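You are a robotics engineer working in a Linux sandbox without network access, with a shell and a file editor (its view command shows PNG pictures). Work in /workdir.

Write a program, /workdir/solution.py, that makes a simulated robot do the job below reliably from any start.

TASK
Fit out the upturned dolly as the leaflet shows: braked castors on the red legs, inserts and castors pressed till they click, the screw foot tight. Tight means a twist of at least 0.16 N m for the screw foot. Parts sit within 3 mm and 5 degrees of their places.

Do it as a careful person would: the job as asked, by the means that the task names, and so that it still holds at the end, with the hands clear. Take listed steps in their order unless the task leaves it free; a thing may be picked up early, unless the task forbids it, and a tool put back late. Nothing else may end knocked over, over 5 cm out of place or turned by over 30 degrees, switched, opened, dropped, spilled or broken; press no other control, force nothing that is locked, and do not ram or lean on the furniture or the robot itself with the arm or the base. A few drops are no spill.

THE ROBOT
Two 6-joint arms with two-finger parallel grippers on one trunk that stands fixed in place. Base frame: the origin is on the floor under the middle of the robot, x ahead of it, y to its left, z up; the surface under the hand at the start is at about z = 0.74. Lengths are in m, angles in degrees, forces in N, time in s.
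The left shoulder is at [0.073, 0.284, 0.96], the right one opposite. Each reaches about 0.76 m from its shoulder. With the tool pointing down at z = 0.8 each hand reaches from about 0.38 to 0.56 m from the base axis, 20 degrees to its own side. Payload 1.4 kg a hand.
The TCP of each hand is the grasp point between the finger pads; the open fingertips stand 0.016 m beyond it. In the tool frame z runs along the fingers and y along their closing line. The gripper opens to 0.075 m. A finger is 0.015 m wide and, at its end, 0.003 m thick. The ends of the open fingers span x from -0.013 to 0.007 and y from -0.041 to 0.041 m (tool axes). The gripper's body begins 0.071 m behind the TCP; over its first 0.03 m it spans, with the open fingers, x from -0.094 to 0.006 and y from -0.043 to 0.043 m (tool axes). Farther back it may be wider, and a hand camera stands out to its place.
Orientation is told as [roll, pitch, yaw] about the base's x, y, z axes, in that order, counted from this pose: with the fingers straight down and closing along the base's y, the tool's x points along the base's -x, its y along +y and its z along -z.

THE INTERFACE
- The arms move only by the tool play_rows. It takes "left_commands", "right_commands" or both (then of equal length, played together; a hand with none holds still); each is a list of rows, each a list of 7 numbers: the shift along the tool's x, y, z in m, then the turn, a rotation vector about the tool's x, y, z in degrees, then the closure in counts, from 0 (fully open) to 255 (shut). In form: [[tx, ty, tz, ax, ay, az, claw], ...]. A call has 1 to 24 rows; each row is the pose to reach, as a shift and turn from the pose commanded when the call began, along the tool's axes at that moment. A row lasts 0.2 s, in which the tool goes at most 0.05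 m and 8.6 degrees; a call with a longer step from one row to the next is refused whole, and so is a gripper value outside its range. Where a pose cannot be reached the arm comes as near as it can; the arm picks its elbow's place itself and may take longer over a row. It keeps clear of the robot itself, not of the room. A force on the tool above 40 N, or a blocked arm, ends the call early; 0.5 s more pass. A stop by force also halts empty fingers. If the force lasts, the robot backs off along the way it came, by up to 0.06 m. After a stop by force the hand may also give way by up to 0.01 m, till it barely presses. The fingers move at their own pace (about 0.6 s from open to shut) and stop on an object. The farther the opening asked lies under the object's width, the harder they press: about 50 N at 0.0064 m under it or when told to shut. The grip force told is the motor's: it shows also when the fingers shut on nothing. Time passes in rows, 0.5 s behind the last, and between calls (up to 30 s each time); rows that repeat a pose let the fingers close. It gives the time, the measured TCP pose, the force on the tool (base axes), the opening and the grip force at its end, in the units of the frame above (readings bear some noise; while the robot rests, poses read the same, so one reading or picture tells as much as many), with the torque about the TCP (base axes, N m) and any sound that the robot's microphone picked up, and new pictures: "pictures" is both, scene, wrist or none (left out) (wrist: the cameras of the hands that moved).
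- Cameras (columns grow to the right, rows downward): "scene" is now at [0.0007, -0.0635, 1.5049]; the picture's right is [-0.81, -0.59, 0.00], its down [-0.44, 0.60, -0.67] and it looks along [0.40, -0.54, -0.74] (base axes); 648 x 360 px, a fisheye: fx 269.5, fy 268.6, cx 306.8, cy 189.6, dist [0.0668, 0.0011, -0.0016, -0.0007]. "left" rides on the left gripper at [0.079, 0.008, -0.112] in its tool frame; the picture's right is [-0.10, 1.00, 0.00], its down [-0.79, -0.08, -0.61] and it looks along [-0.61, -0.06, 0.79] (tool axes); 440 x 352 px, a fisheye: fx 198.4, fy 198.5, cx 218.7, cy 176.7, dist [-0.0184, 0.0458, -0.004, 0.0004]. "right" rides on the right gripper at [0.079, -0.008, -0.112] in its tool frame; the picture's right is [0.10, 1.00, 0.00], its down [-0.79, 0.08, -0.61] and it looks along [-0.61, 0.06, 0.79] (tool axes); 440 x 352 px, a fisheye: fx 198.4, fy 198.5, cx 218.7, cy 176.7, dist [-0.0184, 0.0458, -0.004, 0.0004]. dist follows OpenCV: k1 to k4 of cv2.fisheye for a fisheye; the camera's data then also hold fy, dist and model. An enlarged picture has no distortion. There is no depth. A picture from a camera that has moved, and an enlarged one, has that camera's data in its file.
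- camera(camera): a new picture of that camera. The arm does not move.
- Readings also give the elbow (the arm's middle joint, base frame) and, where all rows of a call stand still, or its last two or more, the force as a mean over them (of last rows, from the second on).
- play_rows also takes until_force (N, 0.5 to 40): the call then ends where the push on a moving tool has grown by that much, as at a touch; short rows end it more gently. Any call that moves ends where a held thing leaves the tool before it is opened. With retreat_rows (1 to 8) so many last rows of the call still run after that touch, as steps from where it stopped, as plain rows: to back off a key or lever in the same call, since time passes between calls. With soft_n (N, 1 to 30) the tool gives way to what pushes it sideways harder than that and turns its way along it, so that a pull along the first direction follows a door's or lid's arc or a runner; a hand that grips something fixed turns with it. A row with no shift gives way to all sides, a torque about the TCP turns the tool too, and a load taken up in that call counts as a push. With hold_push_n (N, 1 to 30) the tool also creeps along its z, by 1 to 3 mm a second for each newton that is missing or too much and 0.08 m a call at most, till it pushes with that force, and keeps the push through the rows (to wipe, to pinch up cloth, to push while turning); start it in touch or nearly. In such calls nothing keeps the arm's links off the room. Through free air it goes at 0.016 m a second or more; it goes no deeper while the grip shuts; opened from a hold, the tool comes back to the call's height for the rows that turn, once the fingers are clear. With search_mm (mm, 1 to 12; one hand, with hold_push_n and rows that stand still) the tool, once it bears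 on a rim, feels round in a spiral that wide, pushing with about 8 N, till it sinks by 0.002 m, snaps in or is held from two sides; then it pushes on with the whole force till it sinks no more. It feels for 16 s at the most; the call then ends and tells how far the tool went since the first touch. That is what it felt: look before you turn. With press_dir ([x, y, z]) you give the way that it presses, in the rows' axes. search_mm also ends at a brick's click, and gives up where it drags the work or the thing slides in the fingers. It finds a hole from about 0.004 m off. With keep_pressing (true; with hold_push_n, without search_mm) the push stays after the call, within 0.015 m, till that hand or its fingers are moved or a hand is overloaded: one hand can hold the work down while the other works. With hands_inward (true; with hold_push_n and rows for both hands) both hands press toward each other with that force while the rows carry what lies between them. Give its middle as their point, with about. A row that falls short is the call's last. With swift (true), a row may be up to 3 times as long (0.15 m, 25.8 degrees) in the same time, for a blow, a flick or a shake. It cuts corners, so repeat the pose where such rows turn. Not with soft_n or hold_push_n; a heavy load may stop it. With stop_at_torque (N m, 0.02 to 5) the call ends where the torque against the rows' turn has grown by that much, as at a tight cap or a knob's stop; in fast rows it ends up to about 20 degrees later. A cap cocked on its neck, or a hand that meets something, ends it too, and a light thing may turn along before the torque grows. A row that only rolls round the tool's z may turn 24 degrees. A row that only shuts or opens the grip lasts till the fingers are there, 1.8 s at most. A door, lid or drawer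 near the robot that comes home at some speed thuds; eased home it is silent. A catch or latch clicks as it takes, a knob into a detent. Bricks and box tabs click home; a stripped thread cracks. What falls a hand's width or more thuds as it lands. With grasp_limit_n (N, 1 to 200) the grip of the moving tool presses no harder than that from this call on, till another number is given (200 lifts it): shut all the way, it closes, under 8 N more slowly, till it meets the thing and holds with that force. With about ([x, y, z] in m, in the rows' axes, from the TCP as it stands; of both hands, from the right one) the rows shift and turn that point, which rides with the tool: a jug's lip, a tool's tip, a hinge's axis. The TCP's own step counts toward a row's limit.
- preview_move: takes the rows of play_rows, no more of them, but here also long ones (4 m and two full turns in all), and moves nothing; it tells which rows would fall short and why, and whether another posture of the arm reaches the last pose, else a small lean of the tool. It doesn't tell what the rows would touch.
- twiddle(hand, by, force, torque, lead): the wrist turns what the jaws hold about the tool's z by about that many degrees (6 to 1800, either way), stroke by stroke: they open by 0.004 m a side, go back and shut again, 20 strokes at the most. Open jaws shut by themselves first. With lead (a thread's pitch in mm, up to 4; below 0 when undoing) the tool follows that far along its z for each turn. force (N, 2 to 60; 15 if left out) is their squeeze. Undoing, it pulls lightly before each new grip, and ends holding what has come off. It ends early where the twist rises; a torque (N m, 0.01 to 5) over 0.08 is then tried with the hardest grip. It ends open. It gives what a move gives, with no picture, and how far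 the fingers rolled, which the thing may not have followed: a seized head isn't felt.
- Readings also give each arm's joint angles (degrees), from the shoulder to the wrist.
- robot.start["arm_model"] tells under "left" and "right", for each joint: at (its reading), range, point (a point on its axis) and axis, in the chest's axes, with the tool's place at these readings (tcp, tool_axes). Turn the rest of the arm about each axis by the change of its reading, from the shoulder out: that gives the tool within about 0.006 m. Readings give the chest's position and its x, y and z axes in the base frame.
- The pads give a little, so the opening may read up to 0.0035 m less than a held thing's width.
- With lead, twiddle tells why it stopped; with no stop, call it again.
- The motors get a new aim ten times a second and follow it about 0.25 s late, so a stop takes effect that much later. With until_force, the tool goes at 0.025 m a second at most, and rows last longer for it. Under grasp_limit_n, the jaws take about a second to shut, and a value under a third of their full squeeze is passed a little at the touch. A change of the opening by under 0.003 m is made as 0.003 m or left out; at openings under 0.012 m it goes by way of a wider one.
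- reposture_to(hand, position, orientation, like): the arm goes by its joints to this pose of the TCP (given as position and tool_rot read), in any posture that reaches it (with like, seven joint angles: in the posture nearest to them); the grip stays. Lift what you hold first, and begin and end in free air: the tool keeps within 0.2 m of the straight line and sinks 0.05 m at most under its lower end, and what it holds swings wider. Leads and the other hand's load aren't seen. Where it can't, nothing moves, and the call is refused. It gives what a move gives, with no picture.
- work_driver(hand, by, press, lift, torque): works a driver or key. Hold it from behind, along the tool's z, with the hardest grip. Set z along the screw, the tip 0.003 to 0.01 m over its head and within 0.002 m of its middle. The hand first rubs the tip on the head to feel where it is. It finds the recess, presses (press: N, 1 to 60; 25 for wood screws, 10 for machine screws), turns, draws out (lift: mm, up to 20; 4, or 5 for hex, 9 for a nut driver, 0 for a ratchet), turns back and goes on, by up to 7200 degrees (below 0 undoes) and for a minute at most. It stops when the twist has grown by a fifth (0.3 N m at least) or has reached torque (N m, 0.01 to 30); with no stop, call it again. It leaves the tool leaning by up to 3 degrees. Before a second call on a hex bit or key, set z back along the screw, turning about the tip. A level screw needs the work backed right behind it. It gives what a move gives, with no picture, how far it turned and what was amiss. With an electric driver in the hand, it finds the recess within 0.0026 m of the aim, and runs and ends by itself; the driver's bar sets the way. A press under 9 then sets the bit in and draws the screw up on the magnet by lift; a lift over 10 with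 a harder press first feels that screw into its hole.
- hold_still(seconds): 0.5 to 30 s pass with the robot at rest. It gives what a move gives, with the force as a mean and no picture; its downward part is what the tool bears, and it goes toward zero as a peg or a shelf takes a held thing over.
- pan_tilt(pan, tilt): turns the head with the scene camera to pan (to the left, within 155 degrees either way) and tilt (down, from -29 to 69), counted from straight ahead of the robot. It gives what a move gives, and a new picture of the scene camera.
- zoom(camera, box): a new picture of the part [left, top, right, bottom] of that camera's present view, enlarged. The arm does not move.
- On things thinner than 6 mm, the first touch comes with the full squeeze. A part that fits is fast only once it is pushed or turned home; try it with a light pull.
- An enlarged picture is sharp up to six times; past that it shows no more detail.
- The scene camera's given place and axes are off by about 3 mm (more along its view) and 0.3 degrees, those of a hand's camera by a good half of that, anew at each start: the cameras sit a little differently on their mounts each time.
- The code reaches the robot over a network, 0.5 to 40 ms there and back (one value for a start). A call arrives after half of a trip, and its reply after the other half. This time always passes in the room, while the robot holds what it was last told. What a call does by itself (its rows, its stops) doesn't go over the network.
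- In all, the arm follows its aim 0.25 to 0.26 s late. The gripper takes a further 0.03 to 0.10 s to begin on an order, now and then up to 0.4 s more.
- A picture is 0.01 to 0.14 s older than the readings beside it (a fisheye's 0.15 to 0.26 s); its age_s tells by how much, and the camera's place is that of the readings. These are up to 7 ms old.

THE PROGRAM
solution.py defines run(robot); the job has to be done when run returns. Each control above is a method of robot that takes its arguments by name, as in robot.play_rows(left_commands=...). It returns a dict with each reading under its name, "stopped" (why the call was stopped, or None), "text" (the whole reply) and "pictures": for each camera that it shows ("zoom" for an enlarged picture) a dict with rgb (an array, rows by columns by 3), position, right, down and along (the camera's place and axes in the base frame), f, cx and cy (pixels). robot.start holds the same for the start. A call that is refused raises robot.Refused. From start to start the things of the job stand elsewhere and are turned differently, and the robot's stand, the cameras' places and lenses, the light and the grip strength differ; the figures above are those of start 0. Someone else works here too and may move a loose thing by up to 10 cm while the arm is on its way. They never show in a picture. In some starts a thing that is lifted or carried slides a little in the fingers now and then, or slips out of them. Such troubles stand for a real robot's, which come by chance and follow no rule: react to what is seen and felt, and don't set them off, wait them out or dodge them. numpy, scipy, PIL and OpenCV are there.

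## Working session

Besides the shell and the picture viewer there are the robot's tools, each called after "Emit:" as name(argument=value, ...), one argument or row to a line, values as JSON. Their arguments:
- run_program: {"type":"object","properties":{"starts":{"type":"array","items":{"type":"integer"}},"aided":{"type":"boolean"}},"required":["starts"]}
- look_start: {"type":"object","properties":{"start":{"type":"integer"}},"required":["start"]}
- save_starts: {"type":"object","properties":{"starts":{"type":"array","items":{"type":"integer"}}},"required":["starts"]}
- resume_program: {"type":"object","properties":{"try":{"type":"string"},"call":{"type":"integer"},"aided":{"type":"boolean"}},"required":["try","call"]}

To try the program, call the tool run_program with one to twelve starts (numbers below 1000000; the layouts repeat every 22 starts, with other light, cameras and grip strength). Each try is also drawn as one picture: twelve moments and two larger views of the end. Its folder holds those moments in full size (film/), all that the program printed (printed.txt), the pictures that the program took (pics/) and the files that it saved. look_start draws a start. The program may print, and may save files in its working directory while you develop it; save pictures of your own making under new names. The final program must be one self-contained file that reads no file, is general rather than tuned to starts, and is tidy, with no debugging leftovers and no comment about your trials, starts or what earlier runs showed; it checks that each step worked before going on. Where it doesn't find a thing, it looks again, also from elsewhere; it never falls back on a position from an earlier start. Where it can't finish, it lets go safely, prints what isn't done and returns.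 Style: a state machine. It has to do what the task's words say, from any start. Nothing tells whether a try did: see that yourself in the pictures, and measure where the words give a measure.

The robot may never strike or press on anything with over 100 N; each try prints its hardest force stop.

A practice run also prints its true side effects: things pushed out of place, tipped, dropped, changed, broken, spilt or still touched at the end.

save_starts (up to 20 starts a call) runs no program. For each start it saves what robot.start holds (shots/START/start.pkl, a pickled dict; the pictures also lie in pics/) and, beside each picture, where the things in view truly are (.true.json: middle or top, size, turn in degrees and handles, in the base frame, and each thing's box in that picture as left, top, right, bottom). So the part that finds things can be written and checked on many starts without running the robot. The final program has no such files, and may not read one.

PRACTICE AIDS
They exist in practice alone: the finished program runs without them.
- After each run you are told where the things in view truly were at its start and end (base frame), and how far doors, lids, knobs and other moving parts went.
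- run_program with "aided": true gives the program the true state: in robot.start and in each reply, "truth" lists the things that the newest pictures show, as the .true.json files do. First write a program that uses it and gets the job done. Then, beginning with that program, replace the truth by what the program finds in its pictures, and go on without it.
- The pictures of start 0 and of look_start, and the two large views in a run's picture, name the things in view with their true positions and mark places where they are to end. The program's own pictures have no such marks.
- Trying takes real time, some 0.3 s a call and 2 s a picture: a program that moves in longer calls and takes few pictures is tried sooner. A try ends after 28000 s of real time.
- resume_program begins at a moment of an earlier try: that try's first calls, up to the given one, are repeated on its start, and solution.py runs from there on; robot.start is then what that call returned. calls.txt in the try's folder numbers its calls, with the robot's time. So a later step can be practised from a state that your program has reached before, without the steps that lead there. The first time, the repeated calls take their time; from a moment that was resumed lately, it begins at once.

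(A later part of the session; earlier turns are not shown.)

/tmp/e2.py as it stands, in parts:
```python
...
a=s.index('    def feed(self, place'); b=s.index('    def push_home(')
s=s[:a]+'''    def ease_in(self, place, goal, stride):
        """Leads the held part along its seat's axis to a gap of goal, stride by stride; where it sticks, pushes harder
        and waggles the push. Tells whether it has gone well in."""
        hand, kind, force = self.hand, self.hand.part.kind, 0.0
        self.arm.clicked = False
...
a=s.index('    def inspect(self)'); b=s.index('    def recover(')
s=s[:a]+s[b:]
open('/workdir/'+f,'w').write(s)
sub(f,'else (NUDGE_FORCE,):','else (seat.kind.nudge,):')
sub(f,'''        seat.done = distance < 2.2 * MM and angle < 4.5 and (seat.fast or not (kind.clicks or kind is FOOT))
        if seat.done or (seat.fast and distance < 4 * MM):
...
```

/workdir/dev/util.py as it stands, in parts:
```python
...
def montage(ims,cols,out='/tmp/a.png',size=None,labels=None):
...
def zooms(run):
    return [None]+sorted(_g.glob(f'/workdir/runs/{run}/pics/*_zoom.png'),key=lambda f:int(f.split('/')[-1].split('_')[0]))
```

Emit:
run_program(
  starts=[40,31,22,23,24,25,26,27,30,32,33,34],
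)

```text
start 40: the program ran to its end; ended at 1404 s after 666 calls; force stops 0; side effects: none; picture: runs/040_start40/film.png
truly, at the start (base frame, m): end buffer middle [0.254, -0.741, 0.752], turned -104.0 degrees; bumper ring middle [0.245, 0.0, 0.748], turned -101.0 degrees; end buffer middle [0.304, -0.716, 0.752], turned 74.0 degrees; bumper ring middle [0.342, 0.021, 0.748], turned -89.0 degrees; end buffer middle [0.359, -0.607, 0.752], turned -105.0 degrees; bumper ring middle [0.422, 0.007, 0.748], turned -95.0 degrees; end buffer middle [0.468, -0.738, 0.752], turned 61.0 degrees; bumper ring middle [0.579, -0.132, 0.748], turned -88.0 degrees; leg insert middle [0.212, -0.662, 0.756], turned -87.0 degrees; plain castor middle [0.245, -0.135, 0.792], turned -86.0 degrees; leg insert middle [0.205, -0.528, 0.756], turned -90.0 degrees; plain castor middle [0.43, -0.122, 0.792], turned -86.0 degrees; leg insert middle [0.477, -0.685, 0.756], turned -117.0 degrees; braked castor middle [0.307, -0.134, 0.792], turned -86.0 degrees; leg insert middle [0.411, -0.603, 0.756], turned -66.0 degrees; braked castor middle [0.492, -0.12, 0.792], turned -86.0 degrees
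truly, at the end (base frame, m): end buffer middle [0.459, -0.571, 0.752], turned 90.0 degrees; bumper ring middle [0.279, -0.531, 0.773], turned -180.0 degrees; end buffer middle [0.279, -0.57, 0.752], turned 90.0 degrees; bumper ring middle [0.46, -0.289, 0.773], turned 90.0 degrees; end buffer middle [0.461, -0.249, 0.752], turned -89.0 degrees; bumper ring middle [0.28, -0.287, 0.773], turned 180.0 degrees; end buffer middle [0.281, -0.248, 0.752], turned -90.0 degrees; bumper ring middle [0.459, -0.533, 0.773], turned -90.0 degrees; plain castor middle [0.46, -0.299, 0.838], turned -91.0 degrees; plain castor middle [0.28, -0.297, 0.838], turned -91.0 degrees; leg insert middle [0.459, -0.532, 0.799], turned 180.0 degrees; braked castor middle [0.279, -0.545, 0.838], turned -89.0 degrees; braked castor middle [0.459, -0.546, 0.838], turned -90.0 degrees; screw foot middle [0.37, -0.41, 0.82], turned -3.0 degrees; dolly frame middle [0.37, -0.41, 0.772], turned -90.0 degrees
The dolly is fitted out.

start 31: the program ran to its end; ended at 1489 s after 729 calls; force stops 0; side effects: none; picture: runs/040_start31/film.png
truly, at the start (base frame, m): end buffer middle [0.228, -0.737, 0.752], turned -95.0 degrees; bumper ring middle [0.223, 0.016, 0.748], turned -100.0 degrees; end buffer middle [0.396, -0.789, 0.752], turned 63.0 degrees; bumper ring middle [0.343, -0.003, 0.748], turned -83.0 degrees; end buffer middle [0.269, -0.607, 0.752], turned -93.0 degrees; bumper ring middle [0.42, -0.021, 0.748], turned -88.0 degrees; end buffer middle [0.307, -0.748, 0.752], turned 71.0 degrees; bumper ring middle [0.629, -0.051, 0.748], turned -72.0 degrees; leg insert middle [0.202, -0.632, 0.756], turned -103.0 degrees; plain castor middle [0.225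, -0.16, 0.792], turned -86.0 degrees; leg insert middle [0.251, -0.67, 0.756], turned -93.0 degrees; plain castor middle [0.41, -0.146, 0.792], turned -86.0 degrees; leg insert middle [0.454, -0.602, 0.756], turned -73.0 degrees; braked castor middle [0.287, -0.159, 0.792], turned -86.0 degrees; leg insert middle [0.376, -0.685, 0.756], turned -60.0 degrees; braked castor middle [0.472, -0.144, 0.792], turned -86.0 degrees
truly, at the end (base frame, m): end buffer middle [0.461, -0.269, 0.752], turned -90.0 degrees; bumper ring middle [0.458, -0.552, 0.773], turned -91.0 degrees; end buffer middle [0.281, -0.267, 0.752], turned -90.0 degrees; bumper ring middle [0.461, -0.309, 0.773], turned 179.0 degrees; end buffer middle [0.278, -0.589, 0.752], turned 90.0 degrees; bumper ring middle [0.281, -0.306, 0.773], turned 89.0 degrees; end buffer middle [0.458, -0.591, 0.752], turned 89.0 degrees; bumper ring middle [0.278, -0.55, 0.773], turned 179.0 degrees; leg insert middle [0.278, -0.55, 0.799], turned -91.0 degrees; plain castor middle [0.281, -0.316, 0.838], turned -91.0 degrees; leg insert middle [0.461, -0.308, 0.799], turned 179.0 degrees; plain castor middle [0.461, -0.319, 0.838], turned -91.0 degrees; leg insert middle [0.281, -0.306, 0.799], turned 179.0 degrees; braked castor middle [0.278, -0.564, 0.838], turned -90.0 degrees; leg insert middle [0.458, -0.552, 0.799], turned -91.0 degrees; braked castor middle [0.458, -0.566, 0.838], turned -91.0 degrees
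grasp: the leg insert is no longer before the fingers
The dolly is fitted out.

start 22: the program ran to its end; ended at 1766 s after 792 calls; force stops 0; side effects: none; picture: runs/040_start22/film.png
truly, at the start (base frame, m): end buffer middle [0.256, -0.701, 0.752], turned -86.0 degrees; bumper ring middle [0.228, 0.021, 0.748], turned -99.0 degrees; end buffer middle [0.259, -0.757, 0.752], turned 106.0 degrees; bumper ring middle [0.333, 0.031, 0.748], turned -79.0 degrees; end buffer middle [0.373, -0.75, 0.752], turned -70.0 degrees; bumper ring middle [0.416, -0.018, 0.748], turned -94.0 degrees; end buffer middle [0.495, -0.718, 0.752], turned 65.0 degrees; bumper ring middle [0.557, 0.009, 0.748], turned -68.0 degrees; leg insert middle [0.306, -0.698, 0.756], turned -91.0 degrees; plain castor middle [0.24, -0.119, 0.792], turned -97.0 degrees; leg insert middle [0.223, -0.605, 0.756], turned -118.0 degrees; plain castor middle [0.424, -0.143, 0.792], turned -97.0 degrees; leg insert middle [0.359, -0.62, 0.756], turned -74.0 degrees; braked castor middle [0.301, -0.13, 0.792], turned -97.0 degrees; leg insert middle [0.309, -0.624, 0.756], turned -70.0 degrees; braked castor middle [0.486, -0.154, 0.792], turned -97.0 degrees
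truly, at the end (base frame, m): end buffer middle [0.278, -0.588, 0.752], turned 90.0 degrees; bumper ring middle [0.458, -0.55, 0.773], turned 180.0 degrees; end buffer middle [0.458, -0.589, 0.752], turned 90.0 degrees; bumper ring middle [0.46, -0.307, 0.773], turned 88.0 degrees; end buffer middle [0.281, -0.266, 0.752], turned -90.0 degrees; bumper ring middle [0.28, -0.305, 0.773], turned 89.0 degrees; end buffer middle [0.46, -0.267, 0.752], turned -90.0 degrees; bumper ring middle [0.278, -0.548, 0.773], turned 180.0 degrees; leg insert middle [0.458, -0.55, 0.799], turned 179.0 degrees; plain castor middle [0.28, -0.315, 0.838], turned -90.0 degrees; leg insert middle [0.278, -0.549, 0.799], turned 180.0 degrees; plain castor middle [0.413, -0.149, 0.799], turned -108.0 degrees; leg insert middle [0.46, -0.306, 0.799], turned 179.0 degrees; braked castor middle [0.301, -0.13, 0.792], turned -97.0 degrees; leg insert middle [0.28, -0.305, 0.799], turned 179.0 degrees; braked castor middle [0.486, -0.153, 0.792], turned -97.0 degrees
carry: the arm was stopped (stopped in row 5 (right hand): the held thing left the tool; the commanded pose is now the measured one)
Not done: plain castor at the blue corner 2, braked castor at the red corner 1, braked castor at the red corner 2

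start 23: the program ran to its end; ended at 1450 s after 713 calls; force stops 0; side effects: none; picture: runs/040_start23/film.png
truly, at the start (base frame, m): end buffer middle [0.246, -0.753, 0.752], turned -110.0 degrees; bumper ring middle [0.236, -0.017, 0.748], turned -85.0 degrees; end buffer middle [0.301, -0.751, 0.752], turned 83.0 degrees; bumper ring middle [0.317, 0.023, 0.748], turned -83.0 degrees; end buffer middle [0.469, -0.767, 0.752], turned -92.0 degrees; bumper ring middle [0.424, 0.024, 0.748], turned -108.0 degrees; end buffer middle [0.475, -0.719, 0.752], turned 83.0 degrees; bumper ring middle [0.538, -0.011, 0.748], turned -83.0 degrees; leg insert middle [0.216, -0.692, 0.756], turned -112.0 degrees; plain castor middle [0.296, -0.13, 0.792], turned -87.0 degrees; leg insert middle [0.294, -0.626, 0.756], turned -125.0 degrees; plain castor middle [0.482, -0.122, 0.792], turned -87.0 degrees; leg insert middle [0.477, -0.652, 0.756], turned -99.0 degrees; braked castor middle [0.359, -0.131, 0.792], turned -87.0 degrees; leg insert middle [0.378, -0.71, 0.756], turned -59.0 degrees; braked castor middle [0.544, -0.122, 0.792], turned -87.0 degrees
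truly, at the end (base frame, m): end buffer middle [0.279, -0.573, 0.752], turned 90.0 degrees; bumper ring middle [0.279, -0.534, 0.773], turned -180.0 degrees; end buffer middle [0.459, -0.573, 0.752], turned 90.0 degrees; bumper ring middle [0.458, -0.29, 0.773], turned 90.0 degrees; end buffer middle [0.459, -0.251, 0.752], turned -90.0 degrees; bumper ring middle [0.279, -0.291, 0.773], turned 91.0 degrees; end buffer middle [0.279, -0.251, 0.752], turned -90.0 degrees; bumper ring middle [0.459, -0.534, 0.773], turned -90.0 degrees; plain castor middle [0.279, -0.301, 0.838], turned -90.0 degrees; plain castor middle [0.459, -0.301, 0.838], turned -90.0 degrees; leg insert middle [0.459, -0.534, 0.799], turned 180.0 degrees; braked castor middle [0.279, -0.548, 0.838], turned -89.0 degrees; braked castor middle [0.459, -0.548, 0.838], turned -90.0 degrees; screw foot middle [0.369, -0.412, 0.82], turned -41.0 degrees; dolly frame middle [0.369, -0.412, 0.772], turned -90.0 degrees
The dolly is fitted out.

start 24: the program ran to its end; ended at 1801 s after 842 calls; force stops 0; side effects: none; picture: runs/040_start24/film.png
truly, at the start (base frame, m): end buffer middle [0.248, -0.729, 0.752], turned -96.0 degrees; bumper ring middle [0.235, 0.015, 0.748], turned -83.0 degrees; end buffer middle [0.312, -0.713, 0.752], turned 75.0 degrees; bumper ring middle [0.324, 0.003, 0.748], turned -114.0 degrees; end buffer middle [0.375, -0.769, 0.752], turned -115.0 degrees; bumper ring middle [0.424, -0.021, 0.748], turned -90.0 degrees; end buffer middle [0.544, -0.721, 0.752], turned 54.0 degrees; bumper ring middle [0.56, -0.036, 0.748], turned -94.0 degrees; leg insert middle [0.377, -0.704, 0.756], turned -80.0 degrees; plain castor middle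 [0.258, -0.165, 0.792], turned -83.0 degrees; leg insert middle [0.293, -0.655, 0.756], turned -108.0 degrees; plain castor middle [0.443, -0.142, 0.792], turned -83.0 degrees; leg insert middle [0.381, -0.608, 0.756], turned -67.0 degrees; braked castor middle [0.32, -0.161, 0.792], turned -83.0 degrees; leg insert middle [0.446, -0.669, 0.756], turned -81.0 degrees; braked castor middle [0.505, -0.138, 0.792], turned -83.0 degrees
truly, at the end (base frame, m): end buffer middle [0.458, -0.582, 0.752], turned 90.0 degrees; bumper ring middle [0.278, -0.541, 0.773], turned 180.0 degrees; end buffer middle [0.278, -0.581, 0.752], turned 90.0 degrees; bumper ring middle [0.46, -0.299, 0.773], turned 90.0 degrees; end buffer middle [0.46, -0.259, 0.752], turned -90.0 degrees; bumper ring middle [0.28, -0.297, 0.773], turned 180.0 degrees; end buffer middle [0.28, -0.258, 0.752], turned -90.0 degrees; bumper ring middle [0.459, -0.543, 0.773], turned 180.0 degrees; leg insert middle [0.458, -0.543, 0.799], turned -1.0 degrees; plain castor middle [0.28, -0.308, 0.838], turned -90.0 degrees; leg insert middle [0.46, -0.299, 0.799], turned 89.0 degrees; plain castor middle [0.46, -0.309, 0.838], turned -90.0 degrees; leg insert middle [0.278, -0.541, 0.799], turned 179.0 degrees; braked castor middle [0.279, -0.555, 0.838], turned -89.0 degrees; leg insert middle [0.28, -0.297, 0.799], turned 180.0 degrees; braked castor middle [0.599, -0.065, 0.755], turned 22.0 degrees
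grasp: the arm was stopped (stopped in row 8 (right hand): the held thing left the tool; the commanded pose is now the measured one)
Not done: braked castor at the red corner 2

start 25: the program ran to its end; ended at 1382 s after 689 calls; force stops 0; side effects: none; picture: runs/040_start25/film.png
truly, at the start (base frame, m): end buffer middle [0.228, -0.708, 0.752], turned -70.0 degrees; bumper ring middle [0.249, 0.014, 0.748], turned -92.0 degrees; end buffer middle [0.343, -0.787, 0.752], turned 73.0 degrees; bumper ring middle [0.333, 0.02, 0.748], turned -81.0 degrees; end buffer middle [0.345, -0.717, 0.752], turned -112.0 degrees; bumper ring middle [0.429, 0.012, 0.748], turned -92.0 degrees; end buffer middle [0.445, -0.73, 0.752], turned 116.0 degrees; bumper ring middle [0.582, -0.11, 0.748], turned -111.0 degrees; leg insert middle [0.292, -0.611, 0.756], turned -120.0 degrees; plain castor middle [0.242, -0.144, 0.792], turned -85.0 degrees; leg insert middle [0.222, -0.634, 0.756], turned -70.0 degrees; plain castor middle [0.427, -0.128, 0.792], turned -85.0 degrees; leg insert middle [0.354, -0.652, 0.756], turned -111.0 degrees; braked castor middle [0.304, -0.142, 0.792], turned -85.0 degrees; leg insert middle [0.484, -0.655, 0.756], turned -80.0 degrees; braked castor middle [0.489, -0.126, 0.792], turned -85.0 degrees
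truly, at the end (base frame, m): end buffer middle [0.459, -0.589, 0.752], turned 90.0 degrees; bumper ring middle [0.458, -0.305, 0.773], turned 180.0 degrees; end buffer middle [0.278, -0.265, 0.752], turned -92.0 degrees; bumper ring middle [0.278, -0.548, 0.773], turned 180.0 degrees; end buffer middle [0.458, -0.265, 0.752], turned -90.0 degrees; bumper ring middle [0.278, -0.304, 0.773], turned 180.0 degrees; end buffer middle [0.278, -0.587, 0.752], turned 90.0 degrees; bumper ring middle [0.458, -0.548, 0.773], turned -180.0 degrees; plain castor middle [0.278, -0.315, 0.838], turned -90.0 degrees; plain castor middle [0.458, -0.315, 0.838], turned -90.0 degrees; braked castor middle [0.279, -0.562, 0.838], turned -89.0 degrees; leg insert middle [0.458, -0.548, 0.799], turned -90.0 degrees; braked castor middle [0.458, -0.562, 0.838], turned -89.0 degrees; screw foot middle [0.368, -0.426, 0.82], turned 0.0 degrees; dolly frame middle [0.368, -0.426, 0.772], turned -90.0 degrees
The dolly is fitted out.

start 26: the program ran to its end; ended at 1524 s after 750 calls; force stops 0; side effects: none; picture: runs/040_start26/film.png
truly, at the start (base frame, m): end buffer middle [0.251, -0.715, 0.752], turned -95.0 degrees; bumper ring middle [0.229, 0.023, 0.748], turned -85.0 degrees; end buffer middle [0.408, -0.788, 0.752], turned 74.0 degrees; bumper ring middle [0.32, 0.013, 0.748], turned -113.0 degrees; end buffer middle [0.346, -0.767, 0.752], turned -113.0 degrees; bumper ring middle [0.411, -0.032, 0.748], turned -95.0 degrees; end buffer middle [0.476, -0.659, 0.752], turned 88.0 degrees; bumper ring middle [0.552, -0.055, 0.748], turned -118.0 degrees; leg insert middle [0.223, -0.653, 0.756], turned -119.0 degrees; plain castor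 middle [0.229, -0.182, 0.792], turned -87.0 degrees; leg insert middle [0.233, -0.534, 0.756], turned -117.0 degrees; plain castor middle [0.415, -0.172, 0.792], turned -87.0 degrees; leg insert middle [0.334, -0.59, 0.756], turned -76.0 degrees; braked castor middle [0.292, -0.182, 0.792], turned -87.0 degrees; leg insert middle [0.5, -0.589, 0.756], turned -116.0 degrees; braked castor middle [0.477, -0.172, 0.792], turned -87.0 degrees
truly, at the end (base frame, m): end buffer middle [0.279, -0.592, 0.752], turned 90.0 degrees; bumper ring middle [0.279, -0.552, 0.773], turned -180.0 degrees; end buffer middle [0.278, -0.269, 0.752], turned -89.0 degrees; bumper ring middle [0.278, -0.309, 0.773], turned 90.0 degrees; end buffer middle [0.459, -0.591, 0.752], turned 90.0 degrees; bumper ring middle [0.458, -0.309, 0.773], turned 90.0 degrees; end buffer middle [0.458, -0.268, 0.752], turned -91.0 degrees; bumper ring middle [0.459, -0.552, 0.773], turned 91.0 degrees; leg insert middle [0.278, -0.309, 0.799], turned 90.0 degrees; plain castor middle [0.458, -0.319, 0.838], turned -90.0 degrees; leg insert middle [0.279, -0.553, 0.799], turned -180.0 degrees; plain castor middle [0.278, -0.319, 0.838], turned -90.0 degrees; leg insert middle [0.458, -0.308, 0.799], turned 180.0 degrees; braked castor middle [0.279, -0.567, 0.838], turned -89.0 degrees; leg insert middle [0.459, -0.552, 0.799], turned 180.0 degrees; braked castor middle [0.459, -0.566, 0.838], turned -90.0 degrees
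The dolly is fitted out.

start 27: the program ran to its end; ended at 1402 s after 670 calls; force stops 0; side effects: none; picture: runs/040_start27/film.png
truly, at the start (base frame, m): end buffer middle [0.256, -0.72, 0.752], turned -103.0 degrees; bumper ring middle [0.24, -0.007, 0.748], turned -119.0 degrees; end buffer middle [0.314, -0.75, 0.752], turned 94.0 degrees; bumper ring middle [0.343, -0.022, 0.748], turned -95.0 degrees; end buffer middle [0.361, -0.702, 0.752], turned -104.0 degrees; bumper ring middle [0.428, -0.052, 0.748], turned -88.0 degrees; end buffer middle [0.423, -0.715, 0.752], turned 70.0 degrees; bumper ring middle [0.581, -0.067, 0.748], turned -73.0 degrees; leg insert middle [0.246, -0.63, 0.756], turned -71.0 degrees; plain castor middle [0.241, -0.152, 0.792], turned -93.0 degrees; leg insert middle [0.334, -0.608, 0.756], turned -79.0 degrees; plain castor middle [0.427, -0.161, 0.792], turned -93.0 degrees; leg insert middle [0.436, -0.604, 0.756], turned -107.0 degrees; braked castor middle [0.303, -0.158, 0.792], turned -93.0 degrees; leg insert middle [0.54, -0.569, 0.756], turned -54.0 degrees; braked castor middle [0.488, -0.167, 0.792], turned -93.0 degrees
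truly, at the end (base frame, m): end buffer middle [0.459, -0.582, 0.752], turned 90.0 degrees; bumper ring middle [0.279, -0.542, 0.773], turned 90.0 degrees; end buffer middle [0.279, -0.581, 0.752], turned 90.0 degrees; bumper ring middle [0.46, -0.299, 0.773], turned 89.0 degrees; end buffer middle [0.28, -0.259, 0.752], turned -88.0 degrees; bumper ring middle [0.28, -0.298, 0.773], turned 89.0 degrees; end buffer middle [0.46, -0.26, 0.752], turned -90.0 degrees; bumper ring middle [0.459, -0.543, 0.773], turned -90.0 degrees; leg insert middle [0.279, -0.542, 0.799], turned 180.0 degrees; plain castor middle [0.28, -0.309, 0.838], turned -90.0 degrees; leg insert middle [0.46, -0.299, 0.799], turned -180.0 degrees; plain castor middle [0.46, -0.309, 0.838], turned -90.0 degrees; leg insert middle [0.28, -0.298, 0.799], turned 90.0 degrees; braked castor middle [0.28, -0.556, 0.838], turned -89.0 degrees; leg insert middle [0.459, -0.543, 0.799], turned -90.0 degrees; braked castor middle [0.459, -0.557, 0.838], turned -90.0 degrees
The dolly is fitted out.

start 30: the program ran to its end; ended at 1323 s after 639 calls; force stops 0; side effects: none; picture: runs/040_start30/film.png
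truly, at the start (base frame, m): end buffer middle [0.241, -0.734, 0.752], turned -64.0 degrees; bumper ring middle [0.243, -0.022, 0.748], turned -100.0 degrees; end buffer middle [0.304, -0.719, 0.752], turned 110.0 degrees; bumper ring middle [0.332, 0.013, 0.748], turned -90.0 degrees; end buffer middle [0.319, -0.775, 0.752], turned -79.0 degrees; bumper ring middle [0.405, 0.027, 0.748], turned -92.0 degrees; end buffer middle [0.41, -0.719, 0.752], turned 90.0 degrees; bumper ring middle [0.513, -0.029, 0.748], turned -100.0 degrees; leg insert middle [0.272, -0.579, 0.756], turned -92.0 degrees; plain castor middle [0.251, -0.13, 0.792], turned -90.0 degrees; leg insert middle [0.313, -0.638, 0.756], turned -84.0 degrees; plain castor middle [0.437, -0.131, 0.792], turned -90.0 degrees; leg insert middle [0.407, -0.611, 0.756], turned -74.0 degrees; braked castor middle [0.313, -0.133, 0.792], turned -90.0 degrees; leg insert middle [0.408, -0.656, 0.756], turned -90.0 degrees; braked castor middle [0.499, -0.134, 0.792], turned -90.0 degrees
truly, at the end (base frame, m): end buffer middle [0.279, -0.573, 0.752], turned 90.0 degrees; bumper ring middle [0.28, -0.291, 0.773], turned 180.0 degrees; end buffer middle [0.459, -0.575, 0.752], turned 89.0 degrees; bumper ring middle [0.279, -0.534, 0.773], turned 89.0 degrees; end buffer middle [0.461, -0.252, 0.752], turned -90.0 degrees; bumper ring middle [0.46, -0.292, 0.773], turned -90.0 degrees; end buffer middle [0.281, -0.251, 0.752], turned -90.0 degrees; bumper ring middle [0.458, -0.536, 0.773], turned -91.0 degrees; leg insert middle [0.281, -0.29, 0.799], turned 180.0 degrees; plain castor middle [0.281, -0.301, 0.838], turned -90.0 degrees; leg insert middle [0.461, -0.292, 0.799], turned 180.0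 degrees; plain castor middle [0.461, -0.302, 0.838], turned -90.0 degrees; leg insert middle [0.459, -0.536, 0.799], turned -1.0 degrees; braked castor middle [0.279, -0.548, 0.838], turned -89.0 degrees; leg insert middle [0.279, -0.534, 0.799], turned -91.0 degrees; braked castor middle [0.459, -0.549, 0.838], turned -91.0 degrees
The dolly is fitted out.

start 32: the program ran to its end; ended at 1722 s after 841 calls; force stops 1, the hardest at 40 N; side effects: none; picture: runs/040_start32/film.png
truly, at the start (base frame, m): end buffer middle [0.215, -0.722, 0.752], turned -72.0 degrees; bumper ring middle [0.228, -0.022, 0.748], turned -108.0 degrees; end buffer middle [0.258, -0.774, 0.752], turned 101.0 degrees; bumper ring middle [0.315, -0.008, 0.748], turned -86.0 degrees; end buffer middle [0.317, -0.724, 0.752], turned -77.0 degrees; bumper ring middle [0.423, 0.005, 0.748], turned -84.0 degrees; end buffer middle [0.527, -0.724, 0.752], turned 59.0 degrees; bumper ring middle [0.607, -0.077, 0.748], turned -120.0 degrees; leg insert middle [0.354, -0.578, 0.756], turned -90.0 degrees; plain castor middle [0.237, -0.13, 0.792], turned -97.0 degrees; leg insert middle [0.216, -0.67, 0.756], turned -128.0 degrees; plain castor middle [0.421, -0.153, 0.792], turned -97.0 degrees; leg insert middle [0.3, -0.655, 0.756], turned -96.0 degrees; braked castor middle [0.298, -0.141, 0.792], turned -97.0 degrees; leg insert middle [0.378, -0.67, 0.756], turned -55.0 degrees; braked castor middle [0.482, -0.164, 0.792], turned -97.0 degrees
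truly, at the end (base frame, m): end buffer middle [0.459, -0.585, 0.752], turned 91.0 degrees; bumper ring middle [0.459, -0.546, 0.773], turned -89.0 degrees; end buffer middle [0.279, -0.588, 0.752], turned 91.0 degrees; bumper ring middle [0.455, -0.302, 0.773], turned 90.0 degrees; end buffer middle [0.275, -0.265, 0.752], turned -89.0 degrees; bumper ring middle [0.276, -0.304, 0.773], turned -180.0 degrees; end buffer middle [0.455, -0.262, 0.752], turned -87.0 degrees; bumper ring middle [0.278, -0.548, 0.773], turned 91.0 degrees; leg insert middle [0.278, -0.548, 0.799], turned -180.0 degrees; plain castor middle [0.276, -0.315, 0.838], turned -90.0 degrees; leg insert middle [0.456, -0.302, 0.799], turned 90.0 degrees; plain castor middle [0.456, -0.313, 0.838], turned -90.0 degrees; leg insert middle [0.458, -0.546, 0.799], turned -179.0 degrees; braked castor middle [0.279, -0.562, 0.838], turned -88.0 degrees; leg insert middle [0.276, -0.304, 0.799], turned -179.0 degrees; braked castor middle [0.459, -0.56, 0.838], turned -89.0 degrees
plug: the arm was stopped (stopped in row 2 (right hand): the force on the tool passed its limit at 40 N (the readings are from after the stop); the commanded pose is now the measured one)
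The dolly is fitted out.

start 33: the program ran to its end; ended at 1604 s after 764 calls; force stops 0; side effects: none; picture: runs/040_start33/film.png
truly, at the start (base frame, m): end buffer middle [0.215, -0.707, 0.752], turned -77.0 degrees; bumper ring middle [0.239, -0.07, 0.748], turned -87.0 degrees; end buffer middle [0.27, -0.757, 0.752], turned 115.0 degrees; bumper ring middle [0.321, -0.027, 0.748], turned -113.0 degrees; end buffer middle [0.368, -0.707, 0.752], turned -72.0 degrees; bumper ring middle [0.413, 0.012, 0.748], turned -94.0 degrees; end buffer middle [0.494, -0.719, 0.752], turned 55.0 degrees; bumper ring middle [0.554, -0.03, 0.748], turned -49.0 degrees; leg insert middle [0.217, -0.639, 0.756], turned -100.0 degrees; plain castor middle [0.253, -0.18, 0.792], turned -90.0 degrees; leg insert middle [0.345, -0.612, 0.756], turned -87.0 degrees; plain castor middle [0.439, -0.179, 0.792], turned -90.0 degrees; leg insert middle [0.414, -0.605, 0.756], turned -103.0 degrees; braked castor middle [0.315, -0.183, 0.792], turned -90.0 degrees; leg insert middle [0.499, -0.617, 0.756], turned -57.0 degrees; braked castor middle [0.501, -0.182, 0.792], turned -90.0 degrees
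truly, at the end (base frame, m): end buffer middle [0.459, -0.59, 0.752], turned 90.0 degrees; bumper ring middle [0.459, -0.55, 0.773], turned 180.0 degrees; end buffer middle [0.279, -0.589, 0.752], turned 90.0 degrees; bumper ring middle [0.28, -0.307, 0.773], turned -180.0 degrees; end buffer middle [0.46, -0.266, 0.752], turned -88.0 degrees; bumper ring middle [0.46, -0.307, 0.773], turned 90.0 degrees; end buffer middle [0.28, -0.266, 0.752], turned -87.0 degrees; bumper ring middle [0.279, -0.551, 0.773], turned 180.0 degrees; leg insert middle [0.279, -0.55, 0.799], turned -90.0 degrees; plain castor middle [0.28, -0.317, 0.838], turned -90.0 degrees; leg insert middle [0.46, -0.307, 0.799], turned 180.0 degrees; plain castor middle [0.46, -0.317, 0.838], turned -90.0 degrees; leg insert middle [0.28, -0.306, 0.799], turned 90.0 degrees; braked castor middle [0.279, -0.564, 0.838], turned -89.0 degrees; leg insert middle [0.459, -0.551, 0.799], turned -90.0 degrees; braked castor middle [0.459, -0.565, 0.838], turned -90.0 degrees
check: no free way for the hand
The dolly is fitted out.

start 34: the program ran to its end; ended at 1396 s after 676 calls; force stops 0; side effects: none; picture: runs/040_start34/film.png
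truly, at the start (base frame, m): end buffer middle [0.237, -0.715, 0.752], turned -97.0 degrees; bumper ring middle [0.23, 0.019, 0.748], turned -85.0 degrees; end buffer middle [0.369, -0.792, 0.752], turned 72.0 degrees; bumper ring middle [0.308, -0.033, 0.748], turned -88.0 degrees; end buffer middle [0.321, -0.769, 0.752], turned -102.0 degrees; bumper ring middle [0.398, 0.005, 0.748], turned -114.0 degrees; end buffer middle [0.312, -0.718, 0.752], turned 79.0 degrees; bumper ring middle [0.541, -0.022, 0.748], turned -56.0 degrees; leg insert middle [0.272, -0.594, 0.756], turned -121.0 degrees; plain castor middle [0.226, -0.15, 0.792], turned -86.0 degrees; leg insert middle [0.387, -0.706, 0.756], turned -68.0 degrees; plain castor middle [0.412, -0.136, 0.792], turned -86.0 degrees; leg insert middle [0.266, -0.652, 0.756], turned -56.0 degrees; braked castor middle [0.288, -0.149, 0.792], turned -86.0 degrees; leg insert middle [0.429, -0.638, 0.756], turned -59.0 degrees; braked castor middle [0.474, -0.135, 0.792], turned -86.0 degrees
truly, at the end (base frame, m): end buffer middle [0.277, -0.582, 0.752], turned 89.0 degrees; bumper ring middle [0.278, -0.542, 0.773], turned 90.0 degrees; end buffer middle [0.28, -0.259, 0.752], turned -91.0 degrees; bumper ring middle [0.46, -0.3, 0.773], turned 180.0 degrees; end buffer middle [0.46, -0.26, 0.752], turned -91.0 degrees; bumper ring middle [0.279, -0.299, 0.773], turned 89.0 degrees; end buffer middle [0.457, -0.583, 0.752], turned 89.0 degrees; bumper ring middle [0.457, -0.543, 0.773], turned 89.0 degrees; plain castor middle [0.46, -0.31, 0.838], turned -90.0 degrees; leg insert middle [0.457, -0.544, 0.799], turned 179.0 degrees; plain castor middle [0.28, -0.309, 0.838], turned -91.0 degrees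; braked castor middle [0.278, -0.556, 0.838], turned -89.0 degrees; braked castor middle [0.457, -0.558, 0.838], turned -90.0 degrees; screw foot middle [0.369, -0.421, 0.82], turned -46.0 degrees; dolly frame middle [0.369, -0.421, 0.772], turned -91.0 degrees
The dolly is fitted out.
```

```bash
cd /workdir/runs; for s in 22 24; do echo == $s; n=$(grep -n "left the tool" 040_start$s/log.txt | head -1 | cut -d: -f1); sed -n "$((n-22)),$((n+14))p" 040_start$s/log.txt | cut -c1-220; done; grep -h "   load" 040_start2[24]/log.txt | cut -c1-120
```

```text
== 22
INSERT t=1304 call=615 
   settle [-0.01 -0.11  0.47]
      F 0.0 gap 18.4 side 0.5 up -0.2 [ 0.9 -0.9 -0.2]
      F 0.0 gap 11.5 side -0.0 up 0.1 [-2.7  0.7 -1.6]
      F 0.0 gap 4.8 side -0.1 up -0.0 [-1.7  0.2 -0.6]
      F 0.0 gap -0.5 side 0.1 up -0.0 [-2.4 -0.1 -1.9]
PRESS t=1320 call=623 
      F 17.0 gap -2.3 side 1.2 up -1.6 [ 1.3  0.4 13. ]
      F 22.0 gap -3.0 side 1.1 up -1.5 [ 1.5  1.3 17.7]
   ! 626 play_rows ['heard: snap']
      F 27.0 gap -4.1 side 1.4 up -2.1 [ 2.4  1.5 22. ]
RELEASE t=1324 call=626 twist 0.02
CHECK t=1328 call=629 
   dolly #105 106/0.85 x1 [ 0.4  -0.04 -0.05] local [-0.06 -0.19  0.85]
   seated #105 plain castor 173/0.65 x24 [ 0.4   0.01 -1.45 -0.01 -0.24  0.14] fast
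CHOOSE t=1328 call=630 
LOOK t=1328 call=630 plain castor[ 0.42 -0.14] -> blue corner 2 cost 3 lean 1
   reloc #106 plain castor [ 0.42 -0.14] 208/0.86 x3 [ 2.9 -0.2  0.3  0.3]
GRASP t=1335 call=632 
   trim #107 207/0.85 x1 True [-0.53 -0.49  0.11]
   settle [ 0.21 -0.16 -0.72]
CARRY t=1344 call=637 
   ! 638 play_rows ['stopped in row 5 (right hand): the held thing left the tool; the commanded pose is now the measured one']
>>> carry: the arm was stopped (stopped in row 5 (right hand): the held thing left the tool; the commanded pose is now the measured one)
RECOVER t=1347 call=639 
SEARCH t=1351 call=642 
   parts #108 missing [0, 1, 0, 0, 0, 0]
SEARCH t=1353 call=644 
   parts #109 missing [0, 1, 0, 0, 0, 0]
SEARCH t=1360 call=646 
   parts #110 missing [0, 1, 0, 0, 0, 0]
SEARCH t=1371 call=648 
   parts #111 missing [0, 1, 0, 0, 0, 0]
SEARCH t=1376 call=650 
   parts #112 missing [0, 1, 0, 0, 0, 0]
SEARCH t=1387 call=653 
   parts #113 missing [0, 1, 0, 0, 0, 0]
== 24
   load #112 178/0.71 x2  [ 0.04 -0.03  0.1 ] [0.19 0.18 0.96] w 49.0
   dolly #112 94/0.95 x1 [ 0.02 -0.01 -0.01] local [ 0.05  0.04 -0.16]
INSERT t=1346 call=661 
   settle [0.65 0.55 0.71]
      F 0.0 gap 18.1 side -0.1 up 0.6 [-1.4  2.  -1.3]
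      F 0.0 gap 11.7 side -0.7 up 0.2 [-1.3  0.7 -1.5]
      F 0.0 gap 4.5 side -0.4 up 0.0 [-0.6  0.2 -1.2]
      F 0.0 gap 1.0 side -0.2 up 0.3 [-4.4  4.4 -1.5]
PRESS t=1362 call=670 
      F 17.0 gap -1.2 side -0.2 up -0.5 [ 0.6  0.9 14.1]
   ! 672 play_rows ['heard: snap']
      F 22.0 gap -2.7 side 0.1 up -0.6 [ 2.5 -0.9 21. ]
RELEASE t=1365 call=672 twist -0.01
CHECK t=1369 call=675 
   dolly #113 84/0.84 x1 [ 0.19 -0.01 -0.02] local [-0.26 -0.17  0.2 ]
   seated #113 braked castor 212/0.69 x1 [-0.09 -0.08 -0.97 -0.47 -0.41  0.76] fast
CHOOSE t=1369 call=676 
LOOK t=1369 call=676 braked castor[ 0.5  -0.14] -> red corner 2 cost 59 lean 14
   reloc #114 braked castor [ 0.5  -0.14] 223/0.74 x3 [ 1.2 -0.4 -1.4  0.9]
GRASP t=1376 call=679 
   trim #115 223/0.73 x1 True [-0.25 -0.15  0.22]
   settle [ 0.02 -0.73  0.19]
   ! 688 play_rows ['stopped in row 8 (right hand): the held thing left the tool; the commanded pose is now the measured one']
>>> grasp: the arm was stopped (stopped in row 8 (right hand): the held thing left the tool; the commanded pose is now the measured one)
RECOVER t=1393 call=689 
SEARCH t=1397 call=692 
   parts #116 missing [0, 0, 1, 0, 0, 0]
SEARCH t=1400 call=694 
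   parts #117 missing [0, 0, 1, 0, 0, 0]
SEARCH t=1408 call=696 
   parts #118 missing [0, 0, 1, 0, 0, 0]
SEARCH t=1418 call=698 
   parts #119 missing [0, 0, 1, 0, 0, 0]
SEARCH t=1426 call=700 
   parts #120 missing [0, 0, 1, 0, 0, 0]
SEARCH t=1432 call=702 
   parts #121 missing [0, 0, 1, 0, 0, 0]
   load #15 110/0.88 x2  [ 1.66 -0.13  4.45] [-0.03 -0.09 -0.4 ] w 22.5
   load #16 113/0.90 x2  [-0.08  0.09  0.13] [ 0.07 -0.11 -0.35] w 22.5
   load #21 47/1.00 x2  [ 0.44 -0.55 -1.54] [-0.05 -0.11  0.04] w 22.6
   load #24 108/0.85 x2  [ 0.22 -0.17  0.46] [-0.31 -0.11 -0.56] w 22.5
   load #31 46/0.94 x2  [ 0.74 -0.7  -0.99] [-0.03 -0.06  0.09] w 22.6
   load #34 117/0.91 x2  [ 0.34 -0.28  0.14] [-0.21 -0.14 -0.34] w 22.3
   load #39 73/0.97 x2  [-0.12 -0.12  2.13] [-0.03 -0.1   0.08] w 27.8
   load #42 121/0.97 x2  [ 0.33 -0.19  0.47] [-0.21 -0.4  -0.25] w 22.5
   load #47 142/0.86 x2  [-0.52  0.27  0.85] [-0.51 -0.14 -0.35] w 41.3
   load #63 197/0.78 x2  [-0.53 -0.14  0.9 ] [ 0.01 -0.39 -0.08] w 52.9
   load #67 165/0.76 x11  [-1.48 -0.28  0.51] [-0.08 -0.03 -1.66] w 52.9
   load #68 165/0.71 x11  [ 0.22  0.06 -0.46] [-0.05 -0.29 -0.36] w 52.9
   load #69 162/0.70 x11  [-0.15 -0.03  0.15] [ 0.05 -0.23  0.14] w 52.9
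   load #73 155/0.76 x11  [-0.11  0.    0.81] [ 0.11 -0.28  0.07] w 52.4
   load #76 198/0.79 x11  [ 0.26 -0.17  2.41] [ 0.3  -0.61 -0.25] w 52.9
   load #80 130/0.77 x11  [-1.42  0.21  2.  ] [-0.4  -0.75 -0.11] w 52.2
   load #84 196/0.83 x2  [ 0.57 -0.03 -0.  ] [ 0.27 -0.1  -0.46] w 52.6
   load #88 120/0.88 x2  [-0.18 -0.2  -0.53] [ 0.57  0.65 -0.11] w 23.6
   load #92 129/0.93 x2  [ 0.6  -0.12 -0.81] [0.31 0.79 0.13] w 23.6
   load #96 138/1.00 x2  [ 0.98 -0.07 -0.05] [-0.16  1.06  0.21] w 23.6
   load #100 138/0.99 x2  [ 1.18 -0.02 -0.52] [-0.35  0.72 -0.02] w 23.7
   load #104 136/0.60 x11  [ 0.05 -0.1   0.43] [ 0.23 -0.03 -0.46] w 48.9
   load #14 116/0.91 x2  [ 0.76  0.06 -0.47] [-0.31 -0.07 -0.17] w 22.4
   load #19 86/0.91 x2  [-0.33 -0.2   0.82] [ 0.07 -0.16 -0.23] w 27.9
   load #22 115/0.89 x2  [0.22 0.18 0.26] [-0.17 -0.05  0.04] w 22.4
   load #29 68/0.99 x2  [-1.18  0.2  -0.58] [ 0.05 -0.2  -0.02] w 27.9
   load #32 121/0.95 x2  [-0.09  0.04  1.37] [ 0.16 -0.46 -0.02] w 22.4
   load #37 100/0.81 x2  [-2.17 -0.    0.77] [ 1.02  0.13 -0.69] w 23.5
   load #40 36/0.95 x2  [-0.86  0.63  0.61] [ 0.    0.02 -0.04] w 27.9
   load #43 100/0.81 x2  [0.06 0.27 2.1 ] [ 0.7  -5.81  0.61] w 22.4
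   load #44 104/0.84 x2  [ 0.12  0.08 -0.26] [-0.01  0.08 -0.  ] w 22.4
   load #47 105/0.85 x2  [ 0.7   0.21 -0.02] [ 0.41 -0.26  0.2 ] w 22.4
   load #52 137/0.84 x2  [ 0.18 -0.08  1.2 ] [ 0.18 -0.15  0.14] w 41.1
   load #68 214/0.84 x2  [-0.14  0.18  0.61] [ 0.16  0.01 -0.32] w 53.0
   load #72 184/0.78 x11  [-0.58  0.09  0.79] [0.25 0.01 0.32] w 53.0
   load #76 201/0.87 x2  [-0.13  0.16  1.74] [ 0.3  -0.47  0.16] w 53.4
   load #80 175/0.88 x2  [-1.75  0.19 -0.45] [ 0.23 -0.48 -0.04] w 53.0
   load #83 199/0.83 x2  [1.38 0.23 2.97] [-0.31  0.01  2.99] w 53.0
   load #84 200/0.82 x2  [-0.09 -0.06  0.08] [ 0.29 -0.14  1.04] w 53.0
   load #88 127/0.91 x2  [ 0.72  0.19 -0.9 ] [-0.13  0.72  0.48] w 23.5
   load #92 131/0.96 x2  [ 0.32  0.27 -0.72] [-0.09  0.22 -0.27] w 23.5
   load #96 135/1.00 x2  [ 0.24  0.15 -0.07] [0.36 1.1  0.11] w 23.5
   load #100 138/1.00 x2  [ 0.53  0.14 -0.35] [-0.04  0.58 -0.06] w 23.5
   load #104 141/0.62 x11  [-0.74  0.14 -0.05] [ 0.06 -0.17 -0.02] w 49.0
   load #108 170/0.75 x2  [-0.52  0.18  0.04] [ 0.04 -0.07 -0.06] w 49.0
   load #112 178/0.71 x2  [ 0.04 -0.03  0.1 ] [0.19 0.18 0.96] w 49.0
```

View /workdir/runs/040_start24/film.png

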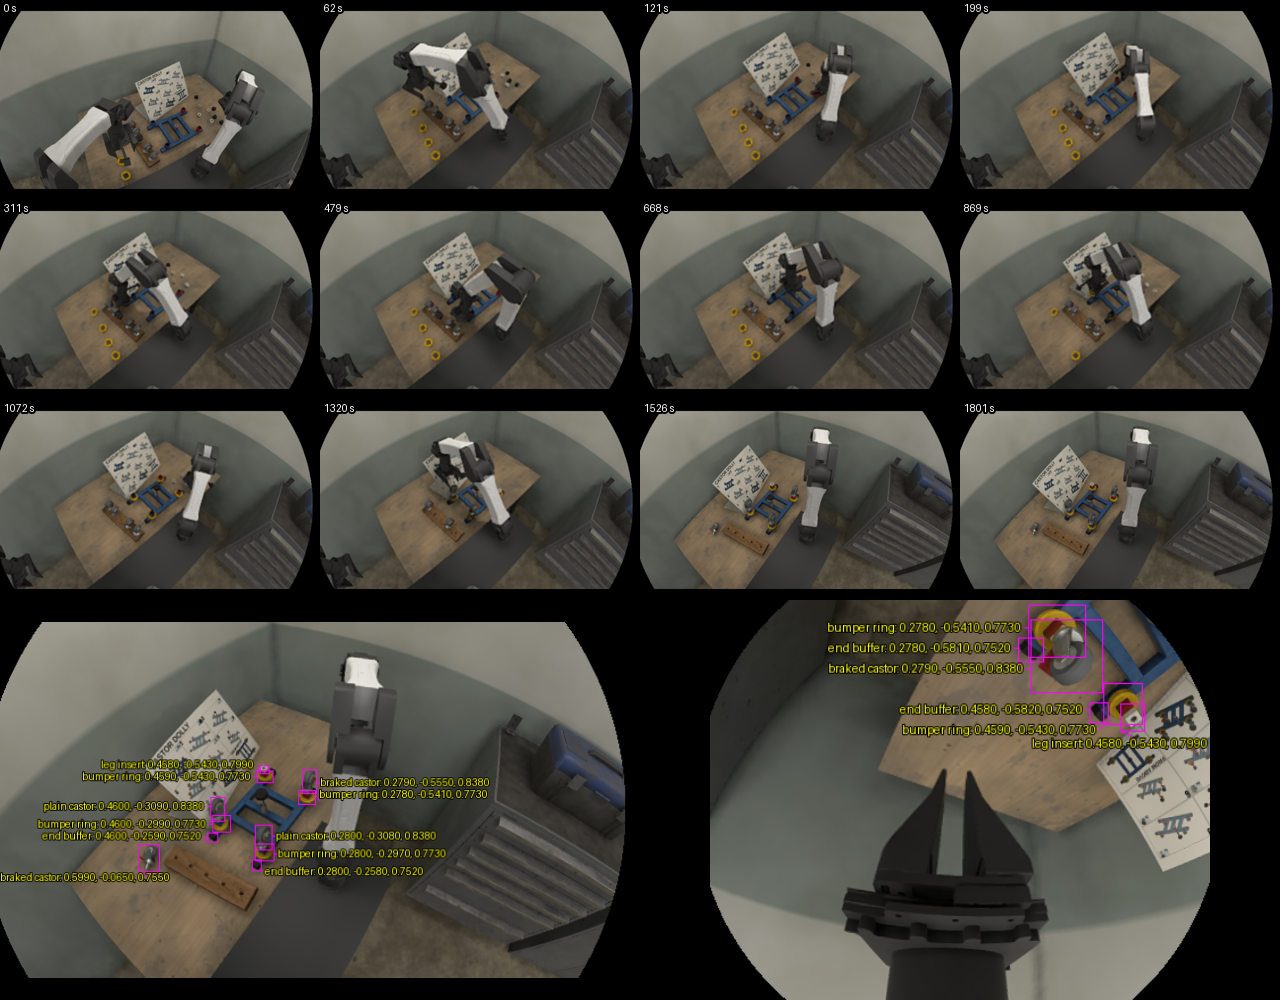

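```bash
cd /workdir/dev; python - <<'EOF'
from util import *
import os
A=zooms('040_start24'); B=zooms('040_start22')
ims=[A[114],A[115],A[116],A[117],B[107],B[108],B[109],B[110]]
ims=[(255*(np.array(Image.open(f).convert('RGB'))/255.)**.7).astype(np.uint8) for f in ims]
if os.path.exists('/tmp/a.png'): os.remove('/tmp/a.png')
montage(ims,4,size=450,labels=['24:114','24:115','24:116','24:117','22:107','22:108','22:109','22:110'])
EOF
sed -n '679,692p' ../runs/040_start24/calls.txt | cut -c1-260;  sed -n '630,642p' ../runs/040_start22/calls.txt | cut -c1-260; grep -l "left the tool" ../runs/*/log.txt
```

```text
679 1376.4 s zoom
680 1379.7 s play_rows
681 1379.7 s zoom
682 1382.0 s play_rows
683 1383.8 s play_rows
684 1385.5 s play_rows
685 1387.2 s play_rows
686 1389.0 s play_rows
687 1390.5 s play_rows
688 1392.6 s play_rows
689 1393.3 s reposture_to
690 1394.8 s hold_still
691 1395.8 s play_rows
692 1397.3 s play_rows
630 1328.3 s zoom
631 1335.2 s play_rows
632 1335.2 s zoom
633 1338.5 s play_rows
634 1338.5 s zoom
635 1340.8 s play_rows
636 1342.3 s play_rows
637 1344.4 s play_rows
638 1346.2 s play_rows
639 1347.0 s reposture_to
640 1348.5 s hold_still
641 1349.4 s play_rows
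642 1350.9 s play_rows
../runs/035_start12/log.txt
../runs/040_start22/log.txt
../runs/040_start24/log.txt
```

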